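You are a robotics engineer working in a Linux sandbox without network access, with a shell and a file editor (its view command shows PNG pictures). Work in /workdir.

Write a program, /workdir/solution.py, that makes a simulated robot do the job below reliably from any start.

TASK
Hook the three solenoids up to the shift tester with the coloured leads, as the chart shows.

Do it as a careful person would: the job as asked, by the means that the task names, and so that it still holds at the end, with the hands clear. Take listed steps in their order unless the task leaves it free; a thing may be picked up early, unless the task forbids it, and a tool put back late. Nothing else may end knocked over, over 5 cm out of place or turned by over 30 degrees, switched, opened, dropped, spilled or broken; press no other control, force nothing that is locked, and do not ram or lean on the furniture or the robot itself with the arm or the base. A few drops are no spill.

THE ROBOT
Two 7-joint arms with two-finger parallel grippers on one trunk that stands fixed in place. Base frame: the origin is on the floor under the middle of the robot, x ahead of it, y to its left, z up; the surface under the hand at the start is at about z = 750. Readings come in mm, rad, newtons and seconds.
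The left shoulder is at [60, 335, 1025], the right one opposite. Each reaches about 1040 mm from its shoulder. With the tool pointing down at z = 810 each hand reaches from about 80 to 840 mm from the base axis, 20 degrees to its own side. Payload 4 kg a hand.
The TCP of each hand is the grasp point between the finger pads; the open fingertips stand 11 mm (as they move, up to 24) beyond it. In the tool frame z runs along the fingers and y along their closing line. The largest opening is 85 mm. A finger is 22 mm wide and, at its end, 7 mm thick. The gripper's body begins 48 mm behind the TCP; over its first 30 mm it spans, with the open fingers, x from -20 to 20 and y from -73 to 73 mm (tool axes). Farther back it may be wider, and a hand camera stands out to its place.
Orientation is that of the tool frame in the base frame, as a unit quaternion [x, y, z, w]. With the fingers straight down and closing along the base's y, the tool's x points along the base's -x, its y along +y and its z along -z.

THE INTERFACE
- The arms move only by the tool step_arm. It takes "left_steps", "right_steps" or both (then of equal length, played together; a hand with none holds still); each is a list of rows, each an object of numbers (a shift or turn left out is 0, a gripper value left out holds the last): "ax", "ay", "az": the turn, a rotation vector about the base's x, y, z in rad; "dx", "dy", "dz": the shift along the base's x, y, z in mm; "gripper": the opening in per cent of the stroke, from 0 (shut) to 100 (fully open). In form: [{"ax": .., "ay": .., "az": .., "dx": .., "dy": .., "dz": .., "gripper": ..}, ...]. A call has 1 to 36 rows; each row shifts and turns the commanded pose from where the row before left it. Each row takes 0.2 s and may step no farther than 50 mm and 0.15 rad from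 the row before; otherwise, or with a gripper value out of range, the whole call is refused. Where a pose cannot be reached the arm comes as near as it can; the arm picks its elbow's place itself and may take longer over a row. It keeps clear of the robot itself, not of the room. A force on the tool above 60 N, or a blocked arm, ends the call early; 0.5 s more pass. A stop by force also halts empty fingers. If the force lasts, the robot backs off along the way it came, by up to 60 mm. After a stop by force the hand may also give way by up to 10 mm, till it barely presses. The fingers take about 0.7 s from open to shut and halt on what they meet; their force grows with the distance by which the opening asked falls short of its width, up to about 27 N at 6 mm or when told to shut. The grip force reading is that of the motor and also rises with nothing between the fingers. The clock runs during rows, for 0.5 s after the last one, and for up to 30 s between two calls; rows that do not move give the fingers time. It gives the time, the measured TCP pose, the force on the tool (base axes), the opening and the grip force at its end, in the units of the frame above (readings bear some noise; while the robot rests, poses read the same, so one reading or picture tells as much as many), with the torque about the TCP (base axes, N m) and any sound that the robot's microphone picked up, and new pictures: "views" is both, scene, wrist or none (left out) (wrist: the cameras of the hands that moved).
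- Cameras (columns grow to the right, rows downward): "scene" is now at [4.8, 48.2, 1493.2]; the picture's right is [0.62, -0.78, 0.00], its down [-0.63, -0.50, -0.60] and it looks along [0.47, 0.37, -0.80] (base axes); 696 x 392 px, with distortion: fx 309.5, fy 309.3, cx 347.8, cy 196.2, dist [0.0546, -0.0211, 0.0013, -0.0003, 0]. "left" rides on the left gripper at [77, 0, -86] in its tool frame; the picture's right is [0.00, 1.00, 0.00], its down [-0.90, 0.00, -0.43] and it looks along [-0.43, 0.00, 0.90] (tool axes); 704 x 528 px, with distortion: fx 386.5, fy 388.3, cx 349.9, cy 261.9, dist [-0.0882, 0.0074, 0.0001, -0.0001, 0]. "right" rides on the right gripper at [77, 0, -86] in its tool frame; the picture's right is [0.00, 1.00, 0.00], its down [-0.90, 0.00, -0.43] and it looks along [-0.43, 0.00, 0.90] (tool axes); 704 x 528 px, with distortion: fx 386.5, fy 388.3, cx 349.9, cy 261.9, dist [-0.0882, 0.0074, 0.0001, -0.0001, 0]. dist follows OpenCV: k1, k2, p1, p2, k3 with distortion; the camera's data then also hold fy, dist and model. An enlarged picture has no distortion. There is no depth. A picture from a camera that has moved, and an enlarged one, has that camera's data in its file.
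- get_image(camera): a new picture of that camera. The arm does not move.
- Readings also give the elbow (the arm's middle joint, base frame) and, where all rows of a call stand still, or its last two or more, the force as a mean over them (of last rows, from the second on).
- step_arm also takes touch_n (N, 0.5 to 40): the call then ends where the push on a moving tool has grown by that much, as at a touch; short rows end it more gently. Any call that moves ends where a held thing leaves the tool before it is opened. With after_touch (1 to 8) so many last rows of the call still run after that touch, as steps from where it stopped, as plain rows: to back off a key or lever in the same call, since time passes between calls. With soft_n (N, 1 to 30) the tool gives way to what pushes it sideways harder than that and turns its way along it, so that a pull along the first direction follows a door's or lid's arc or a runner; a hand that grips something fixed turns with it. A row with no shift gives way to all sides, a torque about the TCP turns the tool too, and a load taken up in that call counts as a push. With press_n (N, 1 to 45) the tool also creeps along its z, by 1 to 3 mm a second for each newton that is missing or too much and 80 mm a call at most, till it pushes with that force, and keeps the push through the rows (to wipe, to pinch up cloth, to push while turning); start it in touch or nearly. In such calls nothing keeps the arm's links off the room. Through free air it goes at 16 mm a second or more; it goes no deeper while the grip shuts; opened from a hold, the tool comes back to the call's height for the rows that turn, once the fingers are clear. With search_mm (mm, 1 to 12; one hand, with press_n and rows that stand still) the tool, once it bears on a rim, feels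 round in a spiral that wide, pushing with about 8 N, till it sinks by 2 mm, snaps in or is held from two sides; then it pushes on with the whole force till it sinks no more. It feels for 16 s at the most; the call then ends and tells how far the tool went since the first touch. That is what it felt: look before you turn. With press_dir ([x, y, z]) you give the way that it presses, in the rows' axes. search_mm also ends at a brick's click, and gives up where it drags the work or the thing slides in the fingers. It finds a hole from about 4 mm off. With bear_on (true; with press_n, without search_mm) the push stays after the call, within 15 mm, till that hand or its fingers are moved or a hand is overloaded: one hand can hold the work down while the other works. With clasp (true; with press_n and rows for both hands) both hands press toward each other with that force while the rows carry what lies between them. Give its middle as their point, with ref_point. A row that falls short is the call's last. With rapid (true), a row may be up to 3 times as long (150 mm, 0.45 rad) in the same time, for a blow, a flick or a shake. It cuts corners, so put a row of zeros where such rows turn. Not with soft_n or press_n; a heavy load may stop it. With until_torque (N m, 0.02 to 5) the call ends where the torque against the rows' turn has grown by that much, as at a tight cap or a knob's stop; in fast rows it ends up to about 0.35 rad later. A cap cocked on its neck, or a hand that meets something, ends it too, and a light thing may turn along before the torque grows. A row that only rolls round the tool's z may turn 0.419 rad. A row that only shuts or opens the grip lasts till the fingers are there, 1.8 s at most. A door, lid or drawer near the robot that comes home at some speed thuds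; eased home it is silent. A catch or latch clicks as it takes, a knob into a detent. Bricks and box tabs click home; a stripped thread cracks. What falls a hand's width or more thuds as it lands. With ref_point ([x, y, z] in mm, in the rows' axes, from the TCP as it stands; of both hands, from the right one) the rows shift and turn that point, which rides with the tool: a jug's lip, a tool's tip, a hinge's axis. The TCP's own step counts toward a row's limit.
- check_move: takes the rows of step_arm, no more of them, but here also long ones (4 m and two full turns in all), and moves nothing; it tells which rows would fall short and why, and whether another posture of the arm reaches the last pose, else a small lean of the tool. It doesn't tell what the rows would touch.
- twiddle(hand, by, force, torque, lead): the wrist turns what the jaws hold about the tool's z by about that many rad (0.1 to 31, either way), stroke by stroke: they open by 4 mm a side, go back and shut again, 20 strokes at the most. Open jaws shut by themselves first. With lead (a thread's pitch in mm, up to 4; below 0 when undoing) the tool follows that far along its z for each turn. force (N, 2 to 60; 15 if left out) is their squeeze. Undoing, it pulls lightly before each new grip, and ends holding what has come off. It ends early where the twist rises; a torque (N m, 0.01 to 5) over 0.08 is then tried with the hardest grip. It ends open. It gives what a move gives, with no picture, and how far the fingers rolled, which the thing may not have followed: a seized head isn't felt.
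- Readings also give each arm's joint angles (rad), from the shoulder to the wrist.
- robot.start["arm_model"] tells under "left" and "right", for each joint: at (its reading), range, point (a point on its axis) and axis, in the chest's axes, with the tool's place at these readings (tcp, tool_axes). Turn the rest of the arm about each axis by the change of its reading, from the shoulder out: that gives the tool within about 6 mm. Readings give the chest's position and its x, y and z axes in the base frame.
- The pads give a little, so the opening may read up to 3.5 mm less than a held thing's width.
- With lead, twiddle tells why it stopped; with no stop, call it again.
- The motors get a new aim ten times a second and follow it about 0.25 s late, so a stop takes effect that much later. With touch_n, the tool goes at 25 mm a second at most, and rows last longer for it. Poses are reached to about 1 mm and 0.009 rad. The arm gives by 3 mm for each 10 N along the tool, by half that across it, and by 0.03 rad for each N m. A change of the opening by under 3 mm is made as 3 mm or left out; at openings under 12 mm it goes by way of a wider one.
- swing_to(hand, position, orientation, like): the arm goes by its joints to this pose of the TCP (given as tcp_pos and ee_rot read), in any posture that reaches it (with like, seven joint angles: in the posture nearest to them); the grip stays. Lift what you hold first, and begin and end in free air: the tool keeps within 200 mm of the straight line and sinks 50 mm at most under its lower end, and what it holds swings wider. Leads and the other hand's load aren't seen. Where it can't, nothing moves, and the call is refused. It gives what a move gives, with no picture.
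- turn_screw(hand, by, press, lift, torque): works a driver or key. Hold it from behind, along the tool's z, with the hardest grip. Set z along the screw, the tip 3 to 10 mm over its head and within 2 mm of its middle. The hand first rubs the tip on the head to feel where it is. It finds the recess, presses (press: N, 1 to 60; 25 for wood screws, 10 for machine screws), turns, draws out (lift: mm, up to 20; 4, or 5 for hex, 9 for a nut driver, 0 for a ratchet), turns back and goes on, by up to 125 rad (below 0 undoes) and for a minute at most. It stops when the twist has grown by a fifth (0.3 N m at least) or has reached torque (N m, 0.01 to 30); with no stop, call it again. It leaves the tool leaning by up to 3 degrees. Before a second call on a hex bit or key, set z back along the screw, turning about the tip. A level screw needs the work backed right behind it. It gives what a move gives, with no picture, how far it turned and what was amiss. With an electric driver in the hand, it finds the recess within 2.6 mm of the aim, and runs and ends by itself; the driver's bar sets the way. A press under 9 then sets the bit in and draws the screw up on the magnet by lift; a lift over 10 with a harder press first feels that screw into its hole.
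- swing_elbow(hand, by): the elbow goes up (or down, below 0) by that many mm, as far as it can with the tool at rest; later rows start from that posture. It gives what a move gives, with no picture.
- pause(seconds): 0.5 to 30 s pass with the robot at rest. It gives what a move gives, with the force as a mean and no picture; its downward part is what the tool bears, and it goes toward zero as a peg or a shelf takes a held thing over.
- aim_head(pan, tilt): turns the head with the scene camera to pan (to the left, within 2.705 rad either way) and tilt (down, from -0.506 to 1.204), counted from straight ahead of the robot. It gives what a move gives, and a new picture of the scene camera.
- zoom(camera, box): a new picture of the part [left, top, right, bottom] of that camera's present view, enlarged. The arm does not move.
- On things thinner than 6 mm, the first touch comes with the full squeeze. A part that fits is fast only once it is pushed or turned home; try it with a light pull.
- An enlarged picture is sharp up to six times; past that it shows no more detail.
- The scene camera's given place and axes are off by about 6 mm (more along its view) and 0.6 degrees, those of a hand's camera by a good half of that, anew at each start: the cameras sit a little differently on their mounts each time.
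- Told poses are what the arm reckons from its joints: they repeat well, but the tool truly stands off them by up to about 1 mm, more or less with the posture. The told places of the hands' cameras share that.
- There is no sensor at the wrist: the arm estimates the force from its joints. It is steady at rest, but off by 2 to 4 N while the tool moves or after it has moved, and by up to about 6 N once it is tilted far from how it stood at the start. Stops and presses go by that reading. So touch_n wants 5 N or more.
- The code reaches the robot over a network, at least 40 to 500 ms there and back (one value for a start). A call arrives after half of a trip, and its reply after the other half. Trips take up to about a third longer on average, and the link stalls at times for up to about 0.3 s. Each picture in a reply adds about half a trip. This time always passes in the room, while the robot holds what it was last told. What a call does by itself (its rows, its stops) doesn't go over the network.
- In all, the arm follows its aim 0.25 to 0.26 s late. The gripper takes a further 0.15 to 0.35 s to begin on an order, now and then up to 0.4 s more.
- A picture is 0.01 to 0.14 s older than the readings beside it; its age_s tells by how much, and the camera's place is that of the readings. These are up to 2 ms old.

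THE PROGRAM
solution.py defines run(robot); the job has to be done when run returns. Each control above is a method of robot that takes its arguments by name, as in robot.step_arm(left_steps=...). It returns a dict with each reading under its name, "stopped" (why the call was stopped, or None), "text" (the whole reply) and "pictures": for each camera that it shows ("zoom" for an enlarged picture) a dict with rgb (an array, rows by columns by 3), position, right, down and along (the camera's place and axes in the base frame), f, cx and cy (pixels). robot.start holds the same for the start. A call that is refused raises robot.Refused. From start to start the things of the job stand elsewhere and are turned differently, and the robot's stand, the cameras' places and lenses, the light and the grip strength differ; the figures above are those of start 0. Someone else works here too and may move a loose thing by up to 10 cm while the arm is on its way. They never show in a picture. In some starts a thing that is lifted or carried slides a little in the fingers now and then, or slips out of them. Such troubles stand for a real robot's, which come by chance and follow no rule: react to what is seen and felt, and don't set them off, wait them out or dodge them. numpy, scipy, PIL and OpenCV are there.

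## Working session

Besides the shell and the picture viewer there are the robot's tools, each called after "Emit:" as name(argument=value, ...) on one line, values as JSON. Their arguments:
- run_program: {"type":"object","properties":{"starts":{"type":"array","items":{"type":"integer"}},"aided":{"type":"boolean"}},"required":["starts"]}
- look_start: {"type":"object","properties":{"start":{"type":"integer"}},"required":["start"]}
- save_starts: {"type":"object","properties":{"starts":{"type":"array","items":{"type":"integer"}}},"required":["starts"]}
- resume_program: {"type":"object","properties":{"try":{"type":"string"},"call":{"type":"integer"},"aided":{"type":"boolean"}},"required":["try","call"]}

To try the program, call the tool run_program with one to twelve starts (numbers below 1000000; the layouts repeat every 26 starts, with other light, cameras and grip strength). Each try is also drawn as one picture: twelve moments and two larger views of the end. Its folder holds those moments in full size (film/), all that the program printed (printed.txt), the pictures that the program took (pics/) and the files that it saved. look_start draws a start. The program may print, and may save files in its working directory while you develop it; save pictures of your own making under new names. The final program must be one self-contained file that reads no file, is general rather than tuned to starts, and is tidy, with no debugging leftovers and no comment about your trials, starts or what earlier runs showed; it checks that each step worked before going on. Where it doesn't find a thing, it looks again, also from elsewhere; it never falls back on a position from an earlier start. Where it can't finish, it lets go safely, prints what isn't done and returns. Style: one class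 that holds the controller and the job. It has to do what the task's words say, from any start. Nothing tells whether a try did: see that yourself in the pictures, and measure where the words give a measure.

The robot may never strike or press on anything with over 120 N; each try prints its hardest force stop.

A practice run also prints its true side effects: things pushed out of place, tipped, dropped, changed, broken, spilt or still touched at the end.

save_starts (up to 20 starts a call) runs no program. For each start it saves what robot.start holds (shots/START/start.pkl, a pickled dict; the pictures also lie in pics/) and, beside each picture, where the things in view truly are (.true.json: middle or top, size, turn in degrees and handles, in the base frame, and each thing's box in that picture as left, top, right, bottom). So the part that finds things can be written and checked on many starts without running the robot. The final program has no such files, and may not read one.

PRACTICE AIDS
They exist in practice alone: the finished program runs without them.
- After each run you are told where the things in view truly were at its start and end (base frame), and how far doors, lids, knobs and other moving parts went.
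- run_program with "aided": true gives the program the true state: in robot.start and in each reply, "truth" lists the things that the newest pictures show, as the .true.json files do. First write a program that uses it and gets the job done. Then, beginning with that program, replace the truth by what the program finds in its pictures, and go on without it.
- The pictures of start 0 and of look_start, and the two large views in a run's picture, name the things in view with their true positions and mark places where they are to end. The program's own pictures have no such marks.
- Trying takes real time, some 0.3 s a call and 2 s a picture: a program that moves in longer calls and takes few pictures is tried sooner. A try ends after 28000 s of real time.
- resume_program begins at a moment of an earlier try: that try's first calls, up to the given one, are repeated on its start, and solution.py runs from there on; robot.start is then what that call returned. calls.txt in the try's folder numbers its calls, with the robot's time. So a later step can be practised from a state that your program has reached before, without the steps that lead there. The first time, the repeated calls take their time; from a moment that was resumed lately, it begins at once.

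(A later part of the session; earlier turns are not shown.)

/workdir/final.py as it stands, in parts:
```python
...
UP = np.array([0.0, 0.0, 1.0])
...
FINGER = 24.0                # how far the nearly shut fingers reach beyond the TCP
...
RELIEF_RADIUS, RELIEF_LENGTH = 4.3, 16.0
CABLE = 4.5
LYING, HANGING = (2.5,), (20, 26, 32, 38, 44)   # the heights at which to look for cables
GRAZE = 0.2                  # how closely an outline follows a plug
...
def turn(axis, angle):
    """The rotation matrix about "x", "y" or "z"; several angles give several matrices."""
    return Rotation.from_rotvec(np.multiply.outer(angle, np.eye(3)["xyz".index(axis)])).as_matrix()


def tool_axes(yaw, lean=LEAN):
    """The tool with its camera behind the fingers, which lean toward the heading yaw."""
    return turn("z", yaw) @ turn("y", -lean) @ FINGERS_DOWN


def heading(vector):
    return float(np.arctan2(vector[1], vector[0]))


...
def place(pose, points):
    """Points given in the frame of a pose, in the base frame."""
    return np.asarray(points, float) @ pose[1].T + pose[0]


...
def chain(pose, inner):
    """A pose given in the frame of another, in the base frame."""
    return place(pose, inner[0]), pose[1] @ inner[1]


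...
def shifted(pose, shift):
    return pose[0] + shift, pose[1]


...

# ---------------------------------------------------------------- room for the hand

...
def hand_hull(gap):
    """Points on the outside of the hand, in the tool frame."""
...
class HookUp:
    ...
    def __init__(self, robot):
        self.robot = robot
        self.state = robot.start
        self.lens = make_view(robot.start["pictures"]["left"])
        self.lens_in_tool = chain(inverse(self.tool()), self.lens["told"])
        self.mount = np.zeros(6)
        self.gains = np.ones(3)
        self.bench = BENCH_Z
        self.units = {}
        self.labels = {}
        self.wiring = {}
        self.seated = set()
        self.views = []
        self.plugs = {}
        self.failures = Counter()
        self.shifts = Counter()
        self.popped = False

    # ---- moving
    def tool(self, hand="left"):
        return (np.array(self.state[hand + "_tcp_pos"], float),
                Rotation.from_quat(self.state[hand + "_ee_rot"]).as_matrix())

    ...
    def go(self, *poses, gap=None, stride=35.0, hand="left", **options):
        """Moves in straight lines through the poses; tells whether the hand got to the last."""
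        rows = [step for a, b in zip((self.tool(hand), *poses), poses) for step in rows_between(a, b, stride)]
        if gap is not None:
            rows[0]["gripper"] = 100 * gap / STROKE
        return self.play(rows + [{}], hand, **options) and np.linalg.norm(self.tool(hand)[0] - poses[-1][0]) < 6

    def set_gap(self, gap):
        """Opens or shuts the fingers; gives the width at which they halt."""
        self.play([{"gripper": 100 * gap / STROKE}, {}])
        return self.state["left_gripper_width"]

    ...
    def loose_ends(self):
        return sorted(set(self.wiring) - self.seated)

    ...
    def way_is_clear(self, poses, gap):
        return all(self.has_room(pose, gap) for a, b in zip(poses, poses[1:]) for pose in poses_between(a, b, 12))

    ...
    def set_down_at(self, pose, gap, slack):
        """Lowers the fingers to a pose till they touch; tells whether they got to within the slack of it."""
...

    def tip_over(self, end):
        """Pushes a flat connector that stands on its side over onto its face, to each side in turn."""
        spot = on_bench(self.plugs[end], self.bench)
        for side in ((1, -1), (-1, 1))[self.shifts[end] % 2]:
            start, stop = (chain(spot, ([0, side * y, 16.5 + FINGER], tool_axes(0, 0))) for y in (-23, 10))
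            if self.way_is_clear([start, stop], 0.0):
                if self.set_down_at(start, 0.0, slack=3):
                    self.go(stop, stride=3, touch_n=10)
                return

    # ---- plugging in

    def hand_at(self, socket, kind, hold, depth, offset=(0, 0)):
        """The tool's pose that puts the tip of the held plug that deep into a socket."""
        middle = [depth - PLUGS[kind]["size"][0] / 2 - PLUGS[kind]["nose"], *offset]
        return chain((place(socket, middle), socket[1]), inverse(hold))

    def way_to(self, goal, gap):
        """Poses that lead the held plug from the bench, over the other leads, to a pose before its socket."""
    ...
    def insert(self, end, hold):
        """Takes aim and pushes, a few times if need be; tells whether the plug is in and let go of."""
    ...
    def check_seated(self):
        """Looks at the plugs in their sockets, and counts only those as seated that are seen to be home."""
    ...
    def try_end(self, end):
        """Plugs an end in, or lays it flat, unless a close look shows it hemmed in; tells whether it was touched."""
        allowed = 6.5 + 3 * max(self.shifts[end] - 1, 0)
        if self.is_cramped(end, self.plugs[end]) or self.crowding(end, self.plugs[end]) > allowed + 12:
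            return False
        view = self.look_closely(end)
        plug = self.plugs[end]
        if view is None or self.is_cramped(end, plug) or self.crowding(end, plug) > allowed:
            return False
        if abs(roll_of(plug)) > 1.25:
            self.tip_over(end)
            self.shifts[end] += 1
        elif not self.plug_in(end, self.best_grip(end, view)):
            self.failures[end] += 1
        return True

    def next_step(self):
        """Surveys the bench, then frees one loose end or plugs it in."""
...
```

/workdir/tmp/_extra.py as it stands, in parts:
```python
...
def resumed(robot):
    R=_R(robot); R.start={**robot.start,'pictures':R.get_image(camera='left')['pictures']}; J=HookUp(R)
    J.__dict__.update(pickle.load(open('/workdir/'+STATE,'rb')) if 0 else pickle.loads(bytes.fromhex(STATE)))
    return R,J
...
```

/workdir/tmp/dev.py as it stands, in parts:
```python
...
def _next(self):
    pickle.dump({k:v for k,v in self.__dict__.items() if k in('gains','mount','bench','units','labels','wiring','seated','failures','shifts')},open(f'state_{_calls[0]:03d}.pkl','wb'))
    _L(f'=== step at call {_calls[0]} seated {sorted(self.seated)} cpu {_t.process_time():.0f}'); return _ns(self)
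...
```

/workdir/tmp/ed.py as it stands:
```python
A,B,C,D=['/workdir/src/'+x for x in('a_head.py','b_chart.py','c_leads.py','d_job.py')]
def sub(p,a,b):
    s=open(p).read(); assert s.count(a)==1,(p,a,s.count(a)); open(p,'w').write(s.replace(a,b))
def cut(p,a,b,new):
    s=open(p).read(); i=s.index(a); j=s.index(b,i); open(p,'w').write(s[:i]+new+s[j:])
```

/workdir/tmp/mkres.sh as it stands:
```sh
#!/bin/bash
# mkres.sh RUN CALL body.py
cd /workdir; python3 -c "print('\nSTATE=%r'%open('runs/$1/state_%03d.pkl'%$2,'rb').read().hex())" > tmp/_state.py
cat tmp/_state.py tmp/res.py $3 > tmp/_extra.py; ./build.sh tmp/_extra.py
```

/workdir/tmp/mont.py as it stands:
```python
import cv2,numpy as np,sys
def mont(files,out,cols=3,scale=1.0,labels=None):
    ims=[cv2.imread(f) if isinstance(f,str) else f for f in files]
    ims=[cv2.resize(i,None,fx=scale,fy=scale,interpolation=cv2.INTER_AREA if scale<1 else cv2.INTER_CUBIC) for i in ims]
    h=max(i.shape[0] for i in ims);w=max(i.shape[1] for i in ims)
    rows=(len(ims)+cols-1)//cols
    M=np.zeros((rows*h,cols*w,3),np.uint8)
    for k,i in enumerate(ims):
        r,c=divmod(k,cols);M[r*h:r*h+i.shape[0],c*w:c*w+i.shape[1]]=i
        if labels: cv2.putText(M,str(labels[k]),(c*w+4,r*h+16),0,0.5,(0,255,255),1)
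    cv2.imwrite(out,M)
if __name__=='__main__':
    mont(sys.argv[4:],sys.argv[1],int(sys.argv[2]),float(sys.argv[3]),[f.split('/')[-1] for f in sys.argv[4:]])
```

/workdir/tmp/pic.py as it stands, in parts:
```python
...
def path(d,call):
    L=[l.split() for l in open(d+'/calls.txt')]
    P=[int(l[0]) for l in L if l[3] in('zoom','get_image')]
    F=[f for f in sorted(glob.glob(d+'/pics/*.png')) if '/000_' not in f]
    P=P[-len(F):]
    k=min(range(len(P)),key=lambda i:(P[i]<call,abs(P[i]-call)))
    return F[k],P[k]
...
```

```bash
cd /workdir; python3 tmp/sum.py runs/025_start52 runs/025_start63 runs/025_start77 | cut -c1-420
```

```text
runs/025_start52 grip 20.6 end 1218s Not done: not plugged in: the red lead's flat plug, the red lead's round plug
 adj 0.18) wiring True
  c23 49s: v3/6 shif rF(650,314,-1.4)
  c38 87s: v3/6 plug bF(533,172,-1.4) [-2.0,-0.1,1.3 0.00 e0.15] MISS#6714N [0.0,-0.1,-0.4 -0.03 e0.14] MISS#7914N [0.3,-0.1,-0.3 -0.03 e0.13] MISS#9110N [0.3,0.1,0.4 0.01 e0.13] MISS#10212N [0.0,0.1,-0.6 0.00 e0.12] MISS#11414N [0.0,0.1,0.4 0.00 e0.12] MISS#12612N FAIL
  c133 221s: v3/6 plug bF(533,171,-1.4) IN 14N
  c170 284s: v3/5 plug bR(585,618,0.6) IN 14N
  c209 345s: v3/4 plug yF(575,175,-1.2) IN 14N
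  c247 403s: v3/3 plug yR(597,575,1.0) IN 15N
  c286 461s: v4/2 tip_ rF(457,323,-2.0 roll1.6)
  c302 494s: v4/2 tip_ rF(440,331,-2.0 roll1.6)
  c318 530s: v3/2 tip_ rF(463,319,-1.9 roll1.6)
  c332 561s: v4/2 tip_ rF(441,330,-2.1 roll1.6)
  c348 596s: v3/2 tip_ rF(460,320,-1.9 roll1.6)
  c362 627s: v4/2 tip_ rF(441,329,-2.0 roll1.6)
  c378 663s: v3/2 tip_ rF(465,317,-1.8 roll1.6)
  c392 693s: v3/2 tip_ rF(443,328,-2.0 roll1.6)
  c406 723s: v3/2 tip_ rF(467,316,-1.8 roll1.6)
  c420 753s: v3/2 tip_ rF(449,324,-1.9 roll1.6)
  c434 783s: v3/2 tip_ rF(472,313,-1.8 roll1.6)
  c448 813s: v3/2 tip_ rF(451,321,-2.0 roll1.6)
  c462 843s: v3/2 tip_ rF(471,312,-1.8 roll1.6)
  c476 874s: v3/2 tip_ rF(449,323,-2.0 roll1.6) STOP#490(touch)
  c490 904s: v3/2 tip_ rF(465,315,-1.9 roll1.6)
  c504 935s: v3/2 tip_ rF(443,326,-2.0 roll1.6)
  c518 966s: v3/2 tip_ rF(467,314,-1.8 roll1.6)
  c532 996s: v3/2 tip_ rF(444,325,-2.0 roll1.6)
  c546 1027s: v3/2 tip_ rF(468,314,-1.8 roll1.6)
  c560 1057s: v3/2 tip_ rF(446,323,-2.0 roll1.6)
  c574 1089s: v3/2 tip_ rF(471,312,-1.8 roll1.6)
  c588 1119s: v4/2 tip_ rF(448,322,-2.0 roll1.6)
  c604 1154s: v3/2 tip_ rF(473,312,-1.8 roll1.6)
  c618 1185s: v3/2 tip_ rF(455,317,-1.9 roll1.6)
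runs/025_start63 grip 20.7 end 971s  flat plug, the blue lead's round plug, the red lead's flat plug, the red lead's round plug, the yellow lead's flat plug, the yellow lead's round plug
 adj 0.18) wiring True
  c23 45s: v3/6 shif bF(614,181,-1.6)
  c38 81s: v3/6 shif rF(634,115,-0.8)
  c54 121s: v3/6 shif bR(619,584,1.1)
  c70 158s: v3/6 tip_ bF(549,221,-1.5 roll1.5)
  c84 186s: v3/6 tip_ bF(528,224,-1.5 roll1.5)
  c98 214s: v3/6 tip_ bF(553,222,-1.5 roll1.5)
  c112 244s: v3/6 tip_ bF(530,223,-1.5 roll1.5)
  c126 275s: v3/6 tip_ bF(554,222,-1.5 roll1.5)
  c140 305s: v3/6 tip_ bF(530,223,-1.5 roll1.5)
  c154 335s: v3/6 tip_ bF(556,222,-1.5 roll1.5)
  c168 364s: v3/6 tip_ bF(531,223,-1.5 roll1.5)
  c182 394s: v3/6 tip_ bF(556,222,-1.5 roll1.5)
  c196 423s: v3/6 tip_ bF(532,222,-1.5 roll1.5)
  c210 452s: v3/6 tip_ bF(556,222,-1.5 roll1.5)
  c224 483s: v3/6 tip_ bF(536,221,-1.5 roll1.5)
  c238 513s: v3/6 tip_ bF(562,222,-1.5 roll1.5)
  c252 543s: v3/6 tip_ bF(537,222,-1.5 roll1.5)
  c266 574s: v3/6 tip_ bF(561,222,-1.5 roll1.5)
  c280 605s: v3/6 tip_ bF(537,222,-1.5 roll1.5)
  c294 636s: v3/6 tip_ bF(562,222,-1.5 roll1.5)
  c308 667s: v3/6 tip_ bF(538,222,-1.5 roll1.5)
  c322 697s: v3/6 tip_ bF(563,222,-1.5 roll1.5)
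  c336 728s: v3/6 tip_ bF(539,222,-1.5 roll1.5)
  c350 758s: v3/6 tip_ bF(562,222,-1.5 roll1.5)
  c364 788s: v3/6 tip_ bF(538,222,-1.5 roll1.5)
  c378 819s: v3/6 tip_ bF(562,222,-1.5 roll1.5)
  c392 848s: v3/6 tip_ bF(538,222,-1.5 roll1.6)
  c406 878s: v3/6 tip_ bF(563,222,-1.5 roll1.5)
  c420 907s: v3/6 tip_ bF(538,222,-1.5 roll1.5)
  c434 938s: v3/6 tip_ bF(562,222,-1.4 roll1.5)
runs/025_start77 grip 43.6 end 438s All three leads are hooked up as the chart shows.
 adj 0.18) wiring True
  c23 50s: v3/6 plug bF(641,17,-1.3) IN 17N
  c60 117s: v3/5 plug bR(559,424,1.6) IN 16N
  c99 177s: v3/4 plug rF(580,203,-1.6) MISS#13013N IN 18N
  c150 251s: v3/3 plug rR(517,579,1.8) IN 15N
  c188 311s: v3/2 plug yF(492,204,-1.5) IN 17N
  c226 369s: v3/1 plug yR(458,504,1.7) IN 16N check T T T T T T
```

```bash
cd /workdir; grep -n -A32 "step at call 286" runs/025_start52/log.txt | cut -c1-220; cat tmp/pic.py; ls runs/025_start52/pics | sed -n 1,200p | tr '\n' ' '
```

```text
635:=== step at call 286 seated [('blue', 'flat'), ('blue', 'round'), ('yellow', 'flat'), ('yellow', 'round')] cpu 36
636-> survey  
637-  #287 462s p[630.5, 544.5, 890.1] F[-2.2, -0.5, -0.3] w22.0/0.0 
638-  #288 465s p[440.6, 429.9, 1090.8] F[1.2, -0.1, -0.5] w85.1/0.0 
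639-  #289 get_image
640-  #290 468s p[360.3, 601.1, 1080.0] F[-1.3, 1.2, 0.9] w85.1/0.0 
641-  #291 get_image
642-  #292 472s p[490.1, 259.5, 1061.0] F[0.8, -0.7, 1.9] w85.1/0.0 
643-  #293 get_image
644-  #294 476s p[530.3, 681.7, 1040.1] F[1.1, 0.8, 0.4] w85.1/0.1 
645-  #295 get_image
646-< survey view view view view {('red', 'round'):<[536.9, 726.3, 757.9] ypr[1.68, 0.0, 0.0]>, ('red', 'flat'):<[457.3, 322.0, 760.4] ypr[-1.962, 0.0, 1.571]>} 
647-> try_end (red, flat) <[457.3, 322.0, 760.4] ypr[-1.962, 0.0, 1.571]>
648-  > look_closely (red, flat) 
649-    #296 482s p[469.5, 350.1, 901.4] F[0.0, 0.0, -0.5] w85.1/0.0 
650-    #297 zoom 
651-      T red round-pin plug [537.0, 727.0, 757.0] 88.0 90 
652-      T red flat connector [457.0, 324.0, 760.0] -131.0 90 
653-      T yellow round-pin plug [646.0, 545.0, 798.0] -90.0 90 
654-      T yellow flat connector [645.0, 271.0, 798.0] -91.0 90 
655-      T blue round-pin plug [645.0, 500.0, 798.0] -90.0 90 
656-      T blue flat connector [645.0, 360.0, 798.0] -90.0 90
657-  < look_closely view <[457.2, 322.8, 760.4] ypr[-1.962, 0.0, 1.571]> crowd 0
658-  > tip_over (red, flat) <[457.2, 322.8, 760.4] ypr[-1.962, 0.0, 1.571]>
659-    #298 485s p[478.2, 313.9, 906.0] F[1.7, 0.1, 0.6] w0.0/20.3 
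660-    #299 486s p[478.4, 314.2, 855.4] F[-0.8, 0.9, 1.9] w0.0/20.2 
661-    #300 489s p[478.4, 313.8, 801.6] F[0.7, 0.3, 1.6] w0.0/20.0 
662-    #301 491s p[478.7, 314.5, 791.4] F[1.2, 0.3, 0.8] w0.0/20.7 
663-    #302 494s p[448.1, 326.3, 793.6] F[2.9, -0.5, 3.2] w0.0/20.0 
664-  < tip_over None 
665-< try_end True <[457.2, 322.8, 760.4] ypr[-1.962, 0.0, 1.571]> crowd 0
666-=== step at call 302 seated [('blue', 'flat'), ('blue', 'round'), ('yellow', 'flat'), ('yellow', 'round')] cpu 39
667-> survey  
# pic.py cols scale run:call ...   (picture taken by that call)
import sys,cv2,glob,re
sys.path.insert(0,'/workdir/tmp')
from mont import mont
def path(d,call):
    L=[l.split() for l in open(d+'/calls.txt')]
    P=[int(l[0]) for l in L if l[3] in('zoom','get_image')]
    F=[f for f in sorted(glob.glob(d+'/pics/*.png')) if '/000_' not in f]
    P=P[-len(F):]
    k=min(range(len(P)),key=lambda i:(P[i]<call,abs(P[i]-call)))
    return F[k],P[k]
if __name__=='__main__':
    fs=[path('runs/'+a.split(':')[0],int(a.split(':')[1])) for a in sys.argv[3:]]
    print(fs)
    mont([cv2.imread(f)[::-1,::-1].copy() for f,_ in fs],'/workdir/tmp/v.png',int(sys.argv[1]),float(sys.argv[2]),[f.split('/')[1][4:]+f' #{c}' for f,c in fs])
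000_left.json 000_left.png 000_right.json 000_right.png 000_scene.json 000_scene.png 005_left.json 005_left.png 006_left.json 006_left.png 009_zoom.json 009_zoom.png 011_zoom.json 011_zoom.png 014_zoom.json 014_zoom.png 016_zoom.json 016_zoom.png 019_zoom.json 019_zoom.png 021_zoom.json 021_zoom.png 024_zoom.json 024_zoom.png 026_zoom.json 026_zoom.png 029_zoom.json 029_zoom.png 031_left.json 031_left.png 034_left.json 034_left.png 036_left.json 036_left.png 052_left.json 052_left.png 055_left.json 055_left.png 057_left.json 057_left.png 060_zoom.json 060_zoom.png 073_zoom.json 073_zoom.png 074_zoom.json 074_zoom.png 087_zoom.json 087_zoom.png 088_zoom.json 088_zoom.png 100_zoom.json 100_zoom.png 101_zoom.json 101_zoom.png 114_zoom.json 114_zoom.png 115_zoom.json 115_zoom.png 126_zoom.json 126_zoom.png 127_zoom.json 127_zoom.png 139_zoom.json 139_zoom.png 140_zoom.json 140_zoom.png 162_left.json 162_left.png 164_left.json 164_left.png 167_left.json 167_left.png 169_zoom.json 169_zoom.png 181_zoom.json 181_zoom.png 182_zoom.json 182_zoom.png 203_left.json 203_left.png 206_left.json 206_left.png 208_left.json 208_left.png 210_zoom.json 210_zoom.png 222_zoom.json 222_zoom.png 223_zoom.json 223_zoom.png 246_left.json 246_left.png 248_left.json 248_left.png 250_left.json 250_left.png 252_zoom.json 252_zoom.png 265_zoom.json 265_zoom.png 266_zoom.json 266_zoom.png 287_left.json 287_left.png 289_left.json 289_left.png 291_left.json 291_left.png 293_zoom.json 293_zoom.png 305_zoom.json 305_zoom.png 306_zoom.json 306_zoom.png 328_left.json 328_left.png 330_left.json 330_left.png 332_left.json 332_left.png 335_left.json 335_left.png 337_zoom.json 337_zoom.png 345_left.json 345_left.png 348_left.json 348_left.png 350_left.json 350_left.png 352_left.json 352_left.png 354_zoom.json 354_zoom.png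 363_left.json 363_left.png 365_left.json 365_left.png 367_left.json 367_left.png 369_zoom.json 369_zoom.png 378_left.json 378_left.png 380_left.json 380_left.png 382_left.json 382_left.png 384_left.json 384_left.png 386_zoom.json 386_zoom.png 395_left.json 395_left.png 397_left.json 397_left.png 399_left.json 399_left.png 401_zoom.json 401_zoom.png 410_left.json 410_left.png 412_left.json 412_left.png 414_left.json 414_left.png 416_left.json 416_left.png 418_zoom.json 418_zoom.png 427_left.json 427_left.png 429_left.json 429_left.png 431_left.json 431_left.png 433_zoom.json 433_zoom.png 442_left.json 442_left.png 444_left.json 444_left.png 446_left.json 446_left.png 448_zoom.json 448_zoom.png 456_left.json 456_left.png 459_left.json 459_left.png 461_left.json 461_left.png 463_zoom.json 463_zoom.png 471_left.json 471_left.png 473_left.json 473_left.png 475_left.json 475_left.png 
```

```bash
cd /workdir; python3 tmp/pic.py 3 0.7 025_start52:297 025_start52:313 025_start63:79 025_start52:47 025_start52:57 025_start52:150
```

```text
[('runs/025_start52/pics/337_zoom.png', 297), ('runs/025_start52/pics/354_zoom.png', 313), ('runs/025_start63/pics/100_zoom.png', 79), ('runs/025_start52/pics/060_zoom.png', 47), ('runs/025_start52/pics/073_zoom.png', 57), ('runs/025_start52/pics/181_zoom.png', 152)]
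```

View /workdir/tmp/v.png

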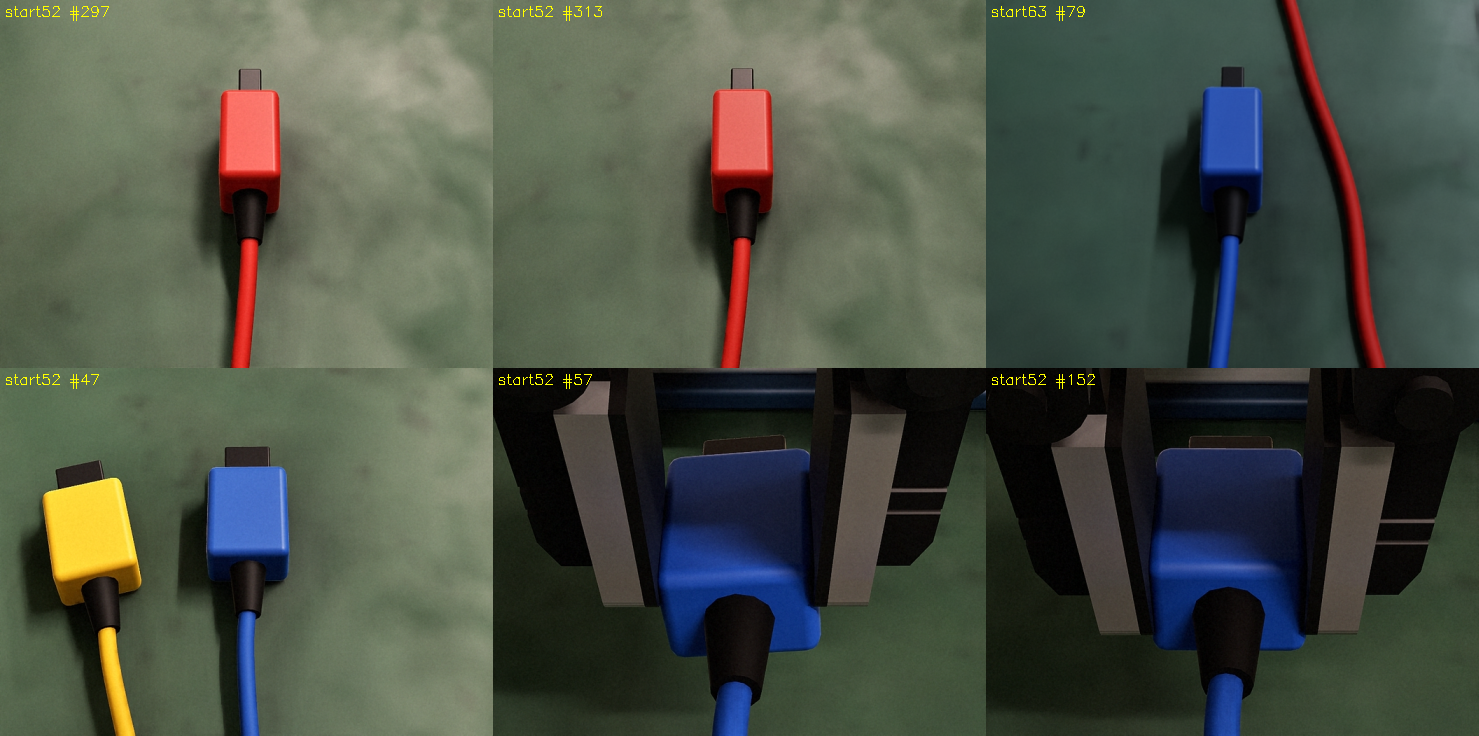

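```bash
cd /workdir; python3 - <<'E'
import glob,re
for d in sorted(glob.glob('runs/01[4-7]_start*')+glob.glob('runs/025_start*')):
    try: L=open(d+'/log.txt').read().split('\n')
    except: continue
    seq=[]
    for l in L:
        t=l.strip()
        m=re.match(r'> (plug_in|shift_aside|nudge|tip_over) \((\w+), (\w+)\)',t)
        if m:
            g=re.findall(r'ypr\[([-\d.]+), ([-\d.]+), ([-\d.]+)',t)
            r=float(g[-1][2]) if g else 0
            cur=m[1][0].replace('p','')+m[2][0]+m[3][0].upper()+(f'({r:.1f})' if abs(r)>.15 else '')
            seq.append(cur)
        if t.startswith('< plug_in False'): seq[-1]+='!'
    print(d[5:],' '.join(seq[:22]))
E
```

```text
014_start0 srF rR sbF sbR syF yF rF bF sbR syR sbR sbR syR sbR syR bR syR
014_start11 sbF rF sbR bF bR rR yR yF
014_start15 srF bF! bF rR rF yR bR yF
014_start17 sbF srR srF bF rR bR yR syF srF syF srF syF srF syF srF syF srF syF srF syF
014_start20 sbF srF bR rR yF yR rF bF
014_start22 srR sbR rR rF bR bF yF yR
014_start5 sbR sbR rR bF! yR sbF srF bR bF! yF sbF srF rF sbF
014_start8 srF bF sbR sbR yR yF rF srR sbR srR sbR srR sbR srR sbR srR sbR srR sbR srR sbR
015_start11 
015_start20 
015_start8 
016_start0 srF bF yF yR! yR! rR nbR sbR bR nyR yR nrF(-1.6) srF(-1.6) srF(-1.6) srF nrF srF srF rF
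016_start17 sbF srF srR bF rF rR bR yF yR
016_start27 
016_start28 srF srR rF rR bF bR yF yR
016_start29 sbR bF nbR bR yF yR rF rR
016_start30 sbR bF bR rF rR yF yR! yR! nyR yR! yR! syR nyR yR! yR! nyR yR!
016_start5 srF sbR nbR bF sbR bR nrR rR rF yF yR
016_start8 srF rF! bF sbR bR rF rR yF yR
017_start32 syF rF yF yR bF bR srR rR
017_start33 srF rF rR bF bR yF yR
017_start35 sbR bF bR srF rF rR yF yR
017_start36 sbF bF! bF! rF! rF bR! bR! yF yR bF! bF(-0.8)! nbR rR bR sbF bF(-0.8)! bF(-0.8)! nbF bF(-0.8)! bF(-0.8)! sbF nbF(-1.0)
017_start38 srF srR bF rF nrR rR bR yF yR
017_start39 bF bR rF rR yF yR
017_start40 srF bF bR rF rR yF yR
017_start42 srF srR bF rF rR bR yF yR
017_start44 rF rR bF bR yF yR
017_start45 sbF sbR rF rR bF nbR bR yF yR
017_start47 sbR bF rF nbR sbR nbR rR bR yF yR
017_start49 srF rF rR bF bR yF yR
025_start52 srF bF! bF bR yF yR trF(1.6) trF(1.6) trF(1.6) trF(1.6) trF(1.6) trF(1.6) trF(1.6) trF(1.6) trF(1.6) trF(1.6) trF(1.6) trF(1.6) trF(1.6) trF(1.6) trF(1.6) trF(1.6)
025_start53 srF sbR srR bF rF yF yR sbR bR rR
025_start56 sbR bF bR rF rR yF yR
025_start57 srF sbR bF bR rF rR yF yR
025_start60 srF bF sbR bR rF rR yF yR
025_start62 sbF bF rF yF yR rR bR
025_start63 sbF srF sbR tbF(1.5) tbF(1.5) tbF(1.5) tbF(1.5) tbF(1.5) tbF(1.5) tbF(1.5) tbF(1.5) tbF(1.5) tbF(1.5) tbF(1.5) tbF(1.5) tbF(1.5) tbF(1.5) tbF(1.5) tbF(1.5) tbF(1.5) tbF(1.5) tbF(1.5)
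025_start67 srF bF bR rF rR yF yR
025_start69 sbF srF nrF srF bF rR rF bR yF yR
025_start74 sbR srR nbR rF rR yF yR bF sbR sbR bR
025_start76 sbF bF rF rR bR yF yR
025_start77 bF bR rF rR yF yR
```

```bash
cd /workdir; python3 - <<'E'
import sys; sys.path.insert(0,'tmp')
from ed import *
cut(D,'    def tip_over(self, end):','    # ---- plugging in','''    def roll_over(self, end):
        """Takes a connector that stands on its side by its strain relief, and rolls it onto its face.

        The hand rolls toward the robot at first, and the other way if that hasn't helped.
        """
        plug = self.plugs[end]
        first = np.copysign(1, -plug[1][1, 0]) * (-1) ** self.rolls[end]
        self.rolls[end] += 1
        for side in (first, -first):
            way = [relief_grip(plug, side * roll, lift) for roll, lift in ((-0.45, 0), (-0.3, 12), (0.95, 10))]
            if self.way_is_clear(way, RELIEF_GAP):
                if self.set_down_at(way[0], RELIEF_GAP, slack=4) and self.set_gap(0) > CABLE - 2:
                    self.go(*way[1:], touch_n=10)
                self.set_gap(RELIEF_GAP)
                self.go(shifted(self.tool(), -35 * self.tool()[1][:, 2] + 15 * UP))
                return True
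        return False

''')
sub(D,'''        self.shifts = Counter()
''','''        self.shifts = Counter()
        self.rolls = Counter()
''')
sub(D,'''            self.tip_over(end)
            self.shifts[end] += 1
        elif not self''','''            return self.roll_over(end)
        if not self''')
sub(A,'''CABLE = 4.5
''','''RELIEF_GAP = 15.0            # the fingers' opening round a strain relief
CABLE = 4.5
''')
sub(C,'''# ---------------------------------------------------------------- room for the hand''','''def relief_grip(plug, roll, lift):
    """The tool's pose with the fingertips round a plug's strain relief, rolled about it and lifted."""
    relief = (place(plug, [-27, 0, 0]) + lift * UP, turn("z", heading(plug[1][:, 0])) @ turn("x", roll))
    return chain(relief, ([0, 0, FINGER - 4], tool_axes(0, 0)))


# ---------------------------------------------------------------- room for the hand''')
E
sed -i 's/tip_over/roll_over/g' tmp/dev.py tmp/sum.py; sed -i "s/'failures','shifts')/'failures','shifts','rolls')/" tmp/dev.py
cat > tmp/x2.py <<'E'
def run(robot):
    R,J=resumed(robot)
    for _ in range(3):
        if J.loose_ends(): J.next_step()
    J.check_seated(); print(J.loose_ends())
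E
tmp/mkres.sh 025_start63 70 tmp/x2.py; python3 - <<'E'
import sys; sys.path.insert(0,'/workdir')
from final import *
p=(np.array([500,200,760.]),turn('z',-1.5)@turn('x',1.57))
s=np.copysign(1,-p[1][1,0])
for r,l in ((-.45,0),(.95,10)):
    g=relief_grip(p,s*r,l); print(g[0],g[1][:,2], place(g,hand_hull(15.)).min(axis=0))
E
```

```text
[506.76761435 227.54772953 778.00894205] [-0.43387594 -0.03076824 -0.9004471 ] [472.01647013 186.08580473 749.65624581]
[481.86253779 225.78158991 781.63366179] [ 0.81137789  0.05753874 -0.58168309] [337.34407018 175.83393852 753.67493283]
```

Emit:
resume_program(try="runs/025_start63", call=70, aided=true)

```text
start 63: the program ran to its end; ended at 368 s after 159 calls; force stops 0; side effects: none; picture: runs/026_start63/film.png
truly, at the start (base frame, mm): red test lead middle [623.0, 291.0, 754.0]; red round-pin plug middle [583.0, 497.0, 757.0], turned 10.0 degrees; red flat connector middle [659.0, 85.0, 757.0], turned -173.0 degrees; yellow test lead middle [465.0, 379.0, 753.0]; yellow round-pin plug middle [466.0, 590.0, 757.0], turned 0.0 degrees; yellow flat connector middle [464.0, 168.0, 757.0], turned 180.0 degrees; blue test lead middle [628.0, 390.0, 753.0]; blue round-pin plug middle [625.0, 600.0, 757.0], turned 0.0 degrees; blue flat connector middle [615.0, 182.0, 757.0], turned 175.0 degrees; pump cover middle [550.0, -310.0, 799.0], turned -90.0 degrees; new rotor middle [550.0, -310.0, 796.0], turned -90.0 degrees; scrap tray middle [570.0, -510.0, 766.0], turned -90.0 degrees; flange nut middle [550.0, -260.0, 801.0], turned -90.0 degrees; leaflet middle [809.0, -310.0, 883.0], turned -90.0 degrees; scored rotor middle [570.0, -130.0, 787.0], turned -90.0 degrees; hook-up chart middle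 [885.0, 364.0, 908.0], turned -89.0 degrees
truly, at the end (base frame, mm): red test lead middle [532.0, 245.0, 753.0]; red round-pin plug middle [547.0, 451.0, 757.0], turned -15.0 degrees; red flat connector middle [595.0, 50.0, 757.0], turned -142.0 degrees; yellow test lead middle [465.0, 379.0, 753.0]; yellow round-pin plug middle [466.0, 590.0, 757.0], turned 0.0 degrees; yellow flat connector middle [464.0, 168.0, 757.0], turned 180.0 degrees; blue test lead middle [569.0, 405.0, 765.0]; blue round-pin plug middle [607.0, 604.0, 757.0], turned 158.0 degrees; blue flat connector middle [645.0, 260.0, 798.0], turned 89.0 degrees; hook-up chart middle [885.0, 364.0, 908.0], turned -89.0 degrees; pump cover middle [550.0, -310.0, 799.0], turned -90.0 degrees; new rotor middle [550.0, -310.0, 796.0], turned -90.0 degrees; flange nut middle [550.0, -260.0, 801.0], turned -90.0 degrees; scored rotor middle [570.0, -130.0, 787.0], turned -90.0 degrees; scrap tray middle [570.0, -510.0, 766.0], turned -90.0 degrees
[('blue', 'round'), ('red', 'flat'), ('red', 'round'), ('yellow', 'flat'), ('yellow', 'round')]
```

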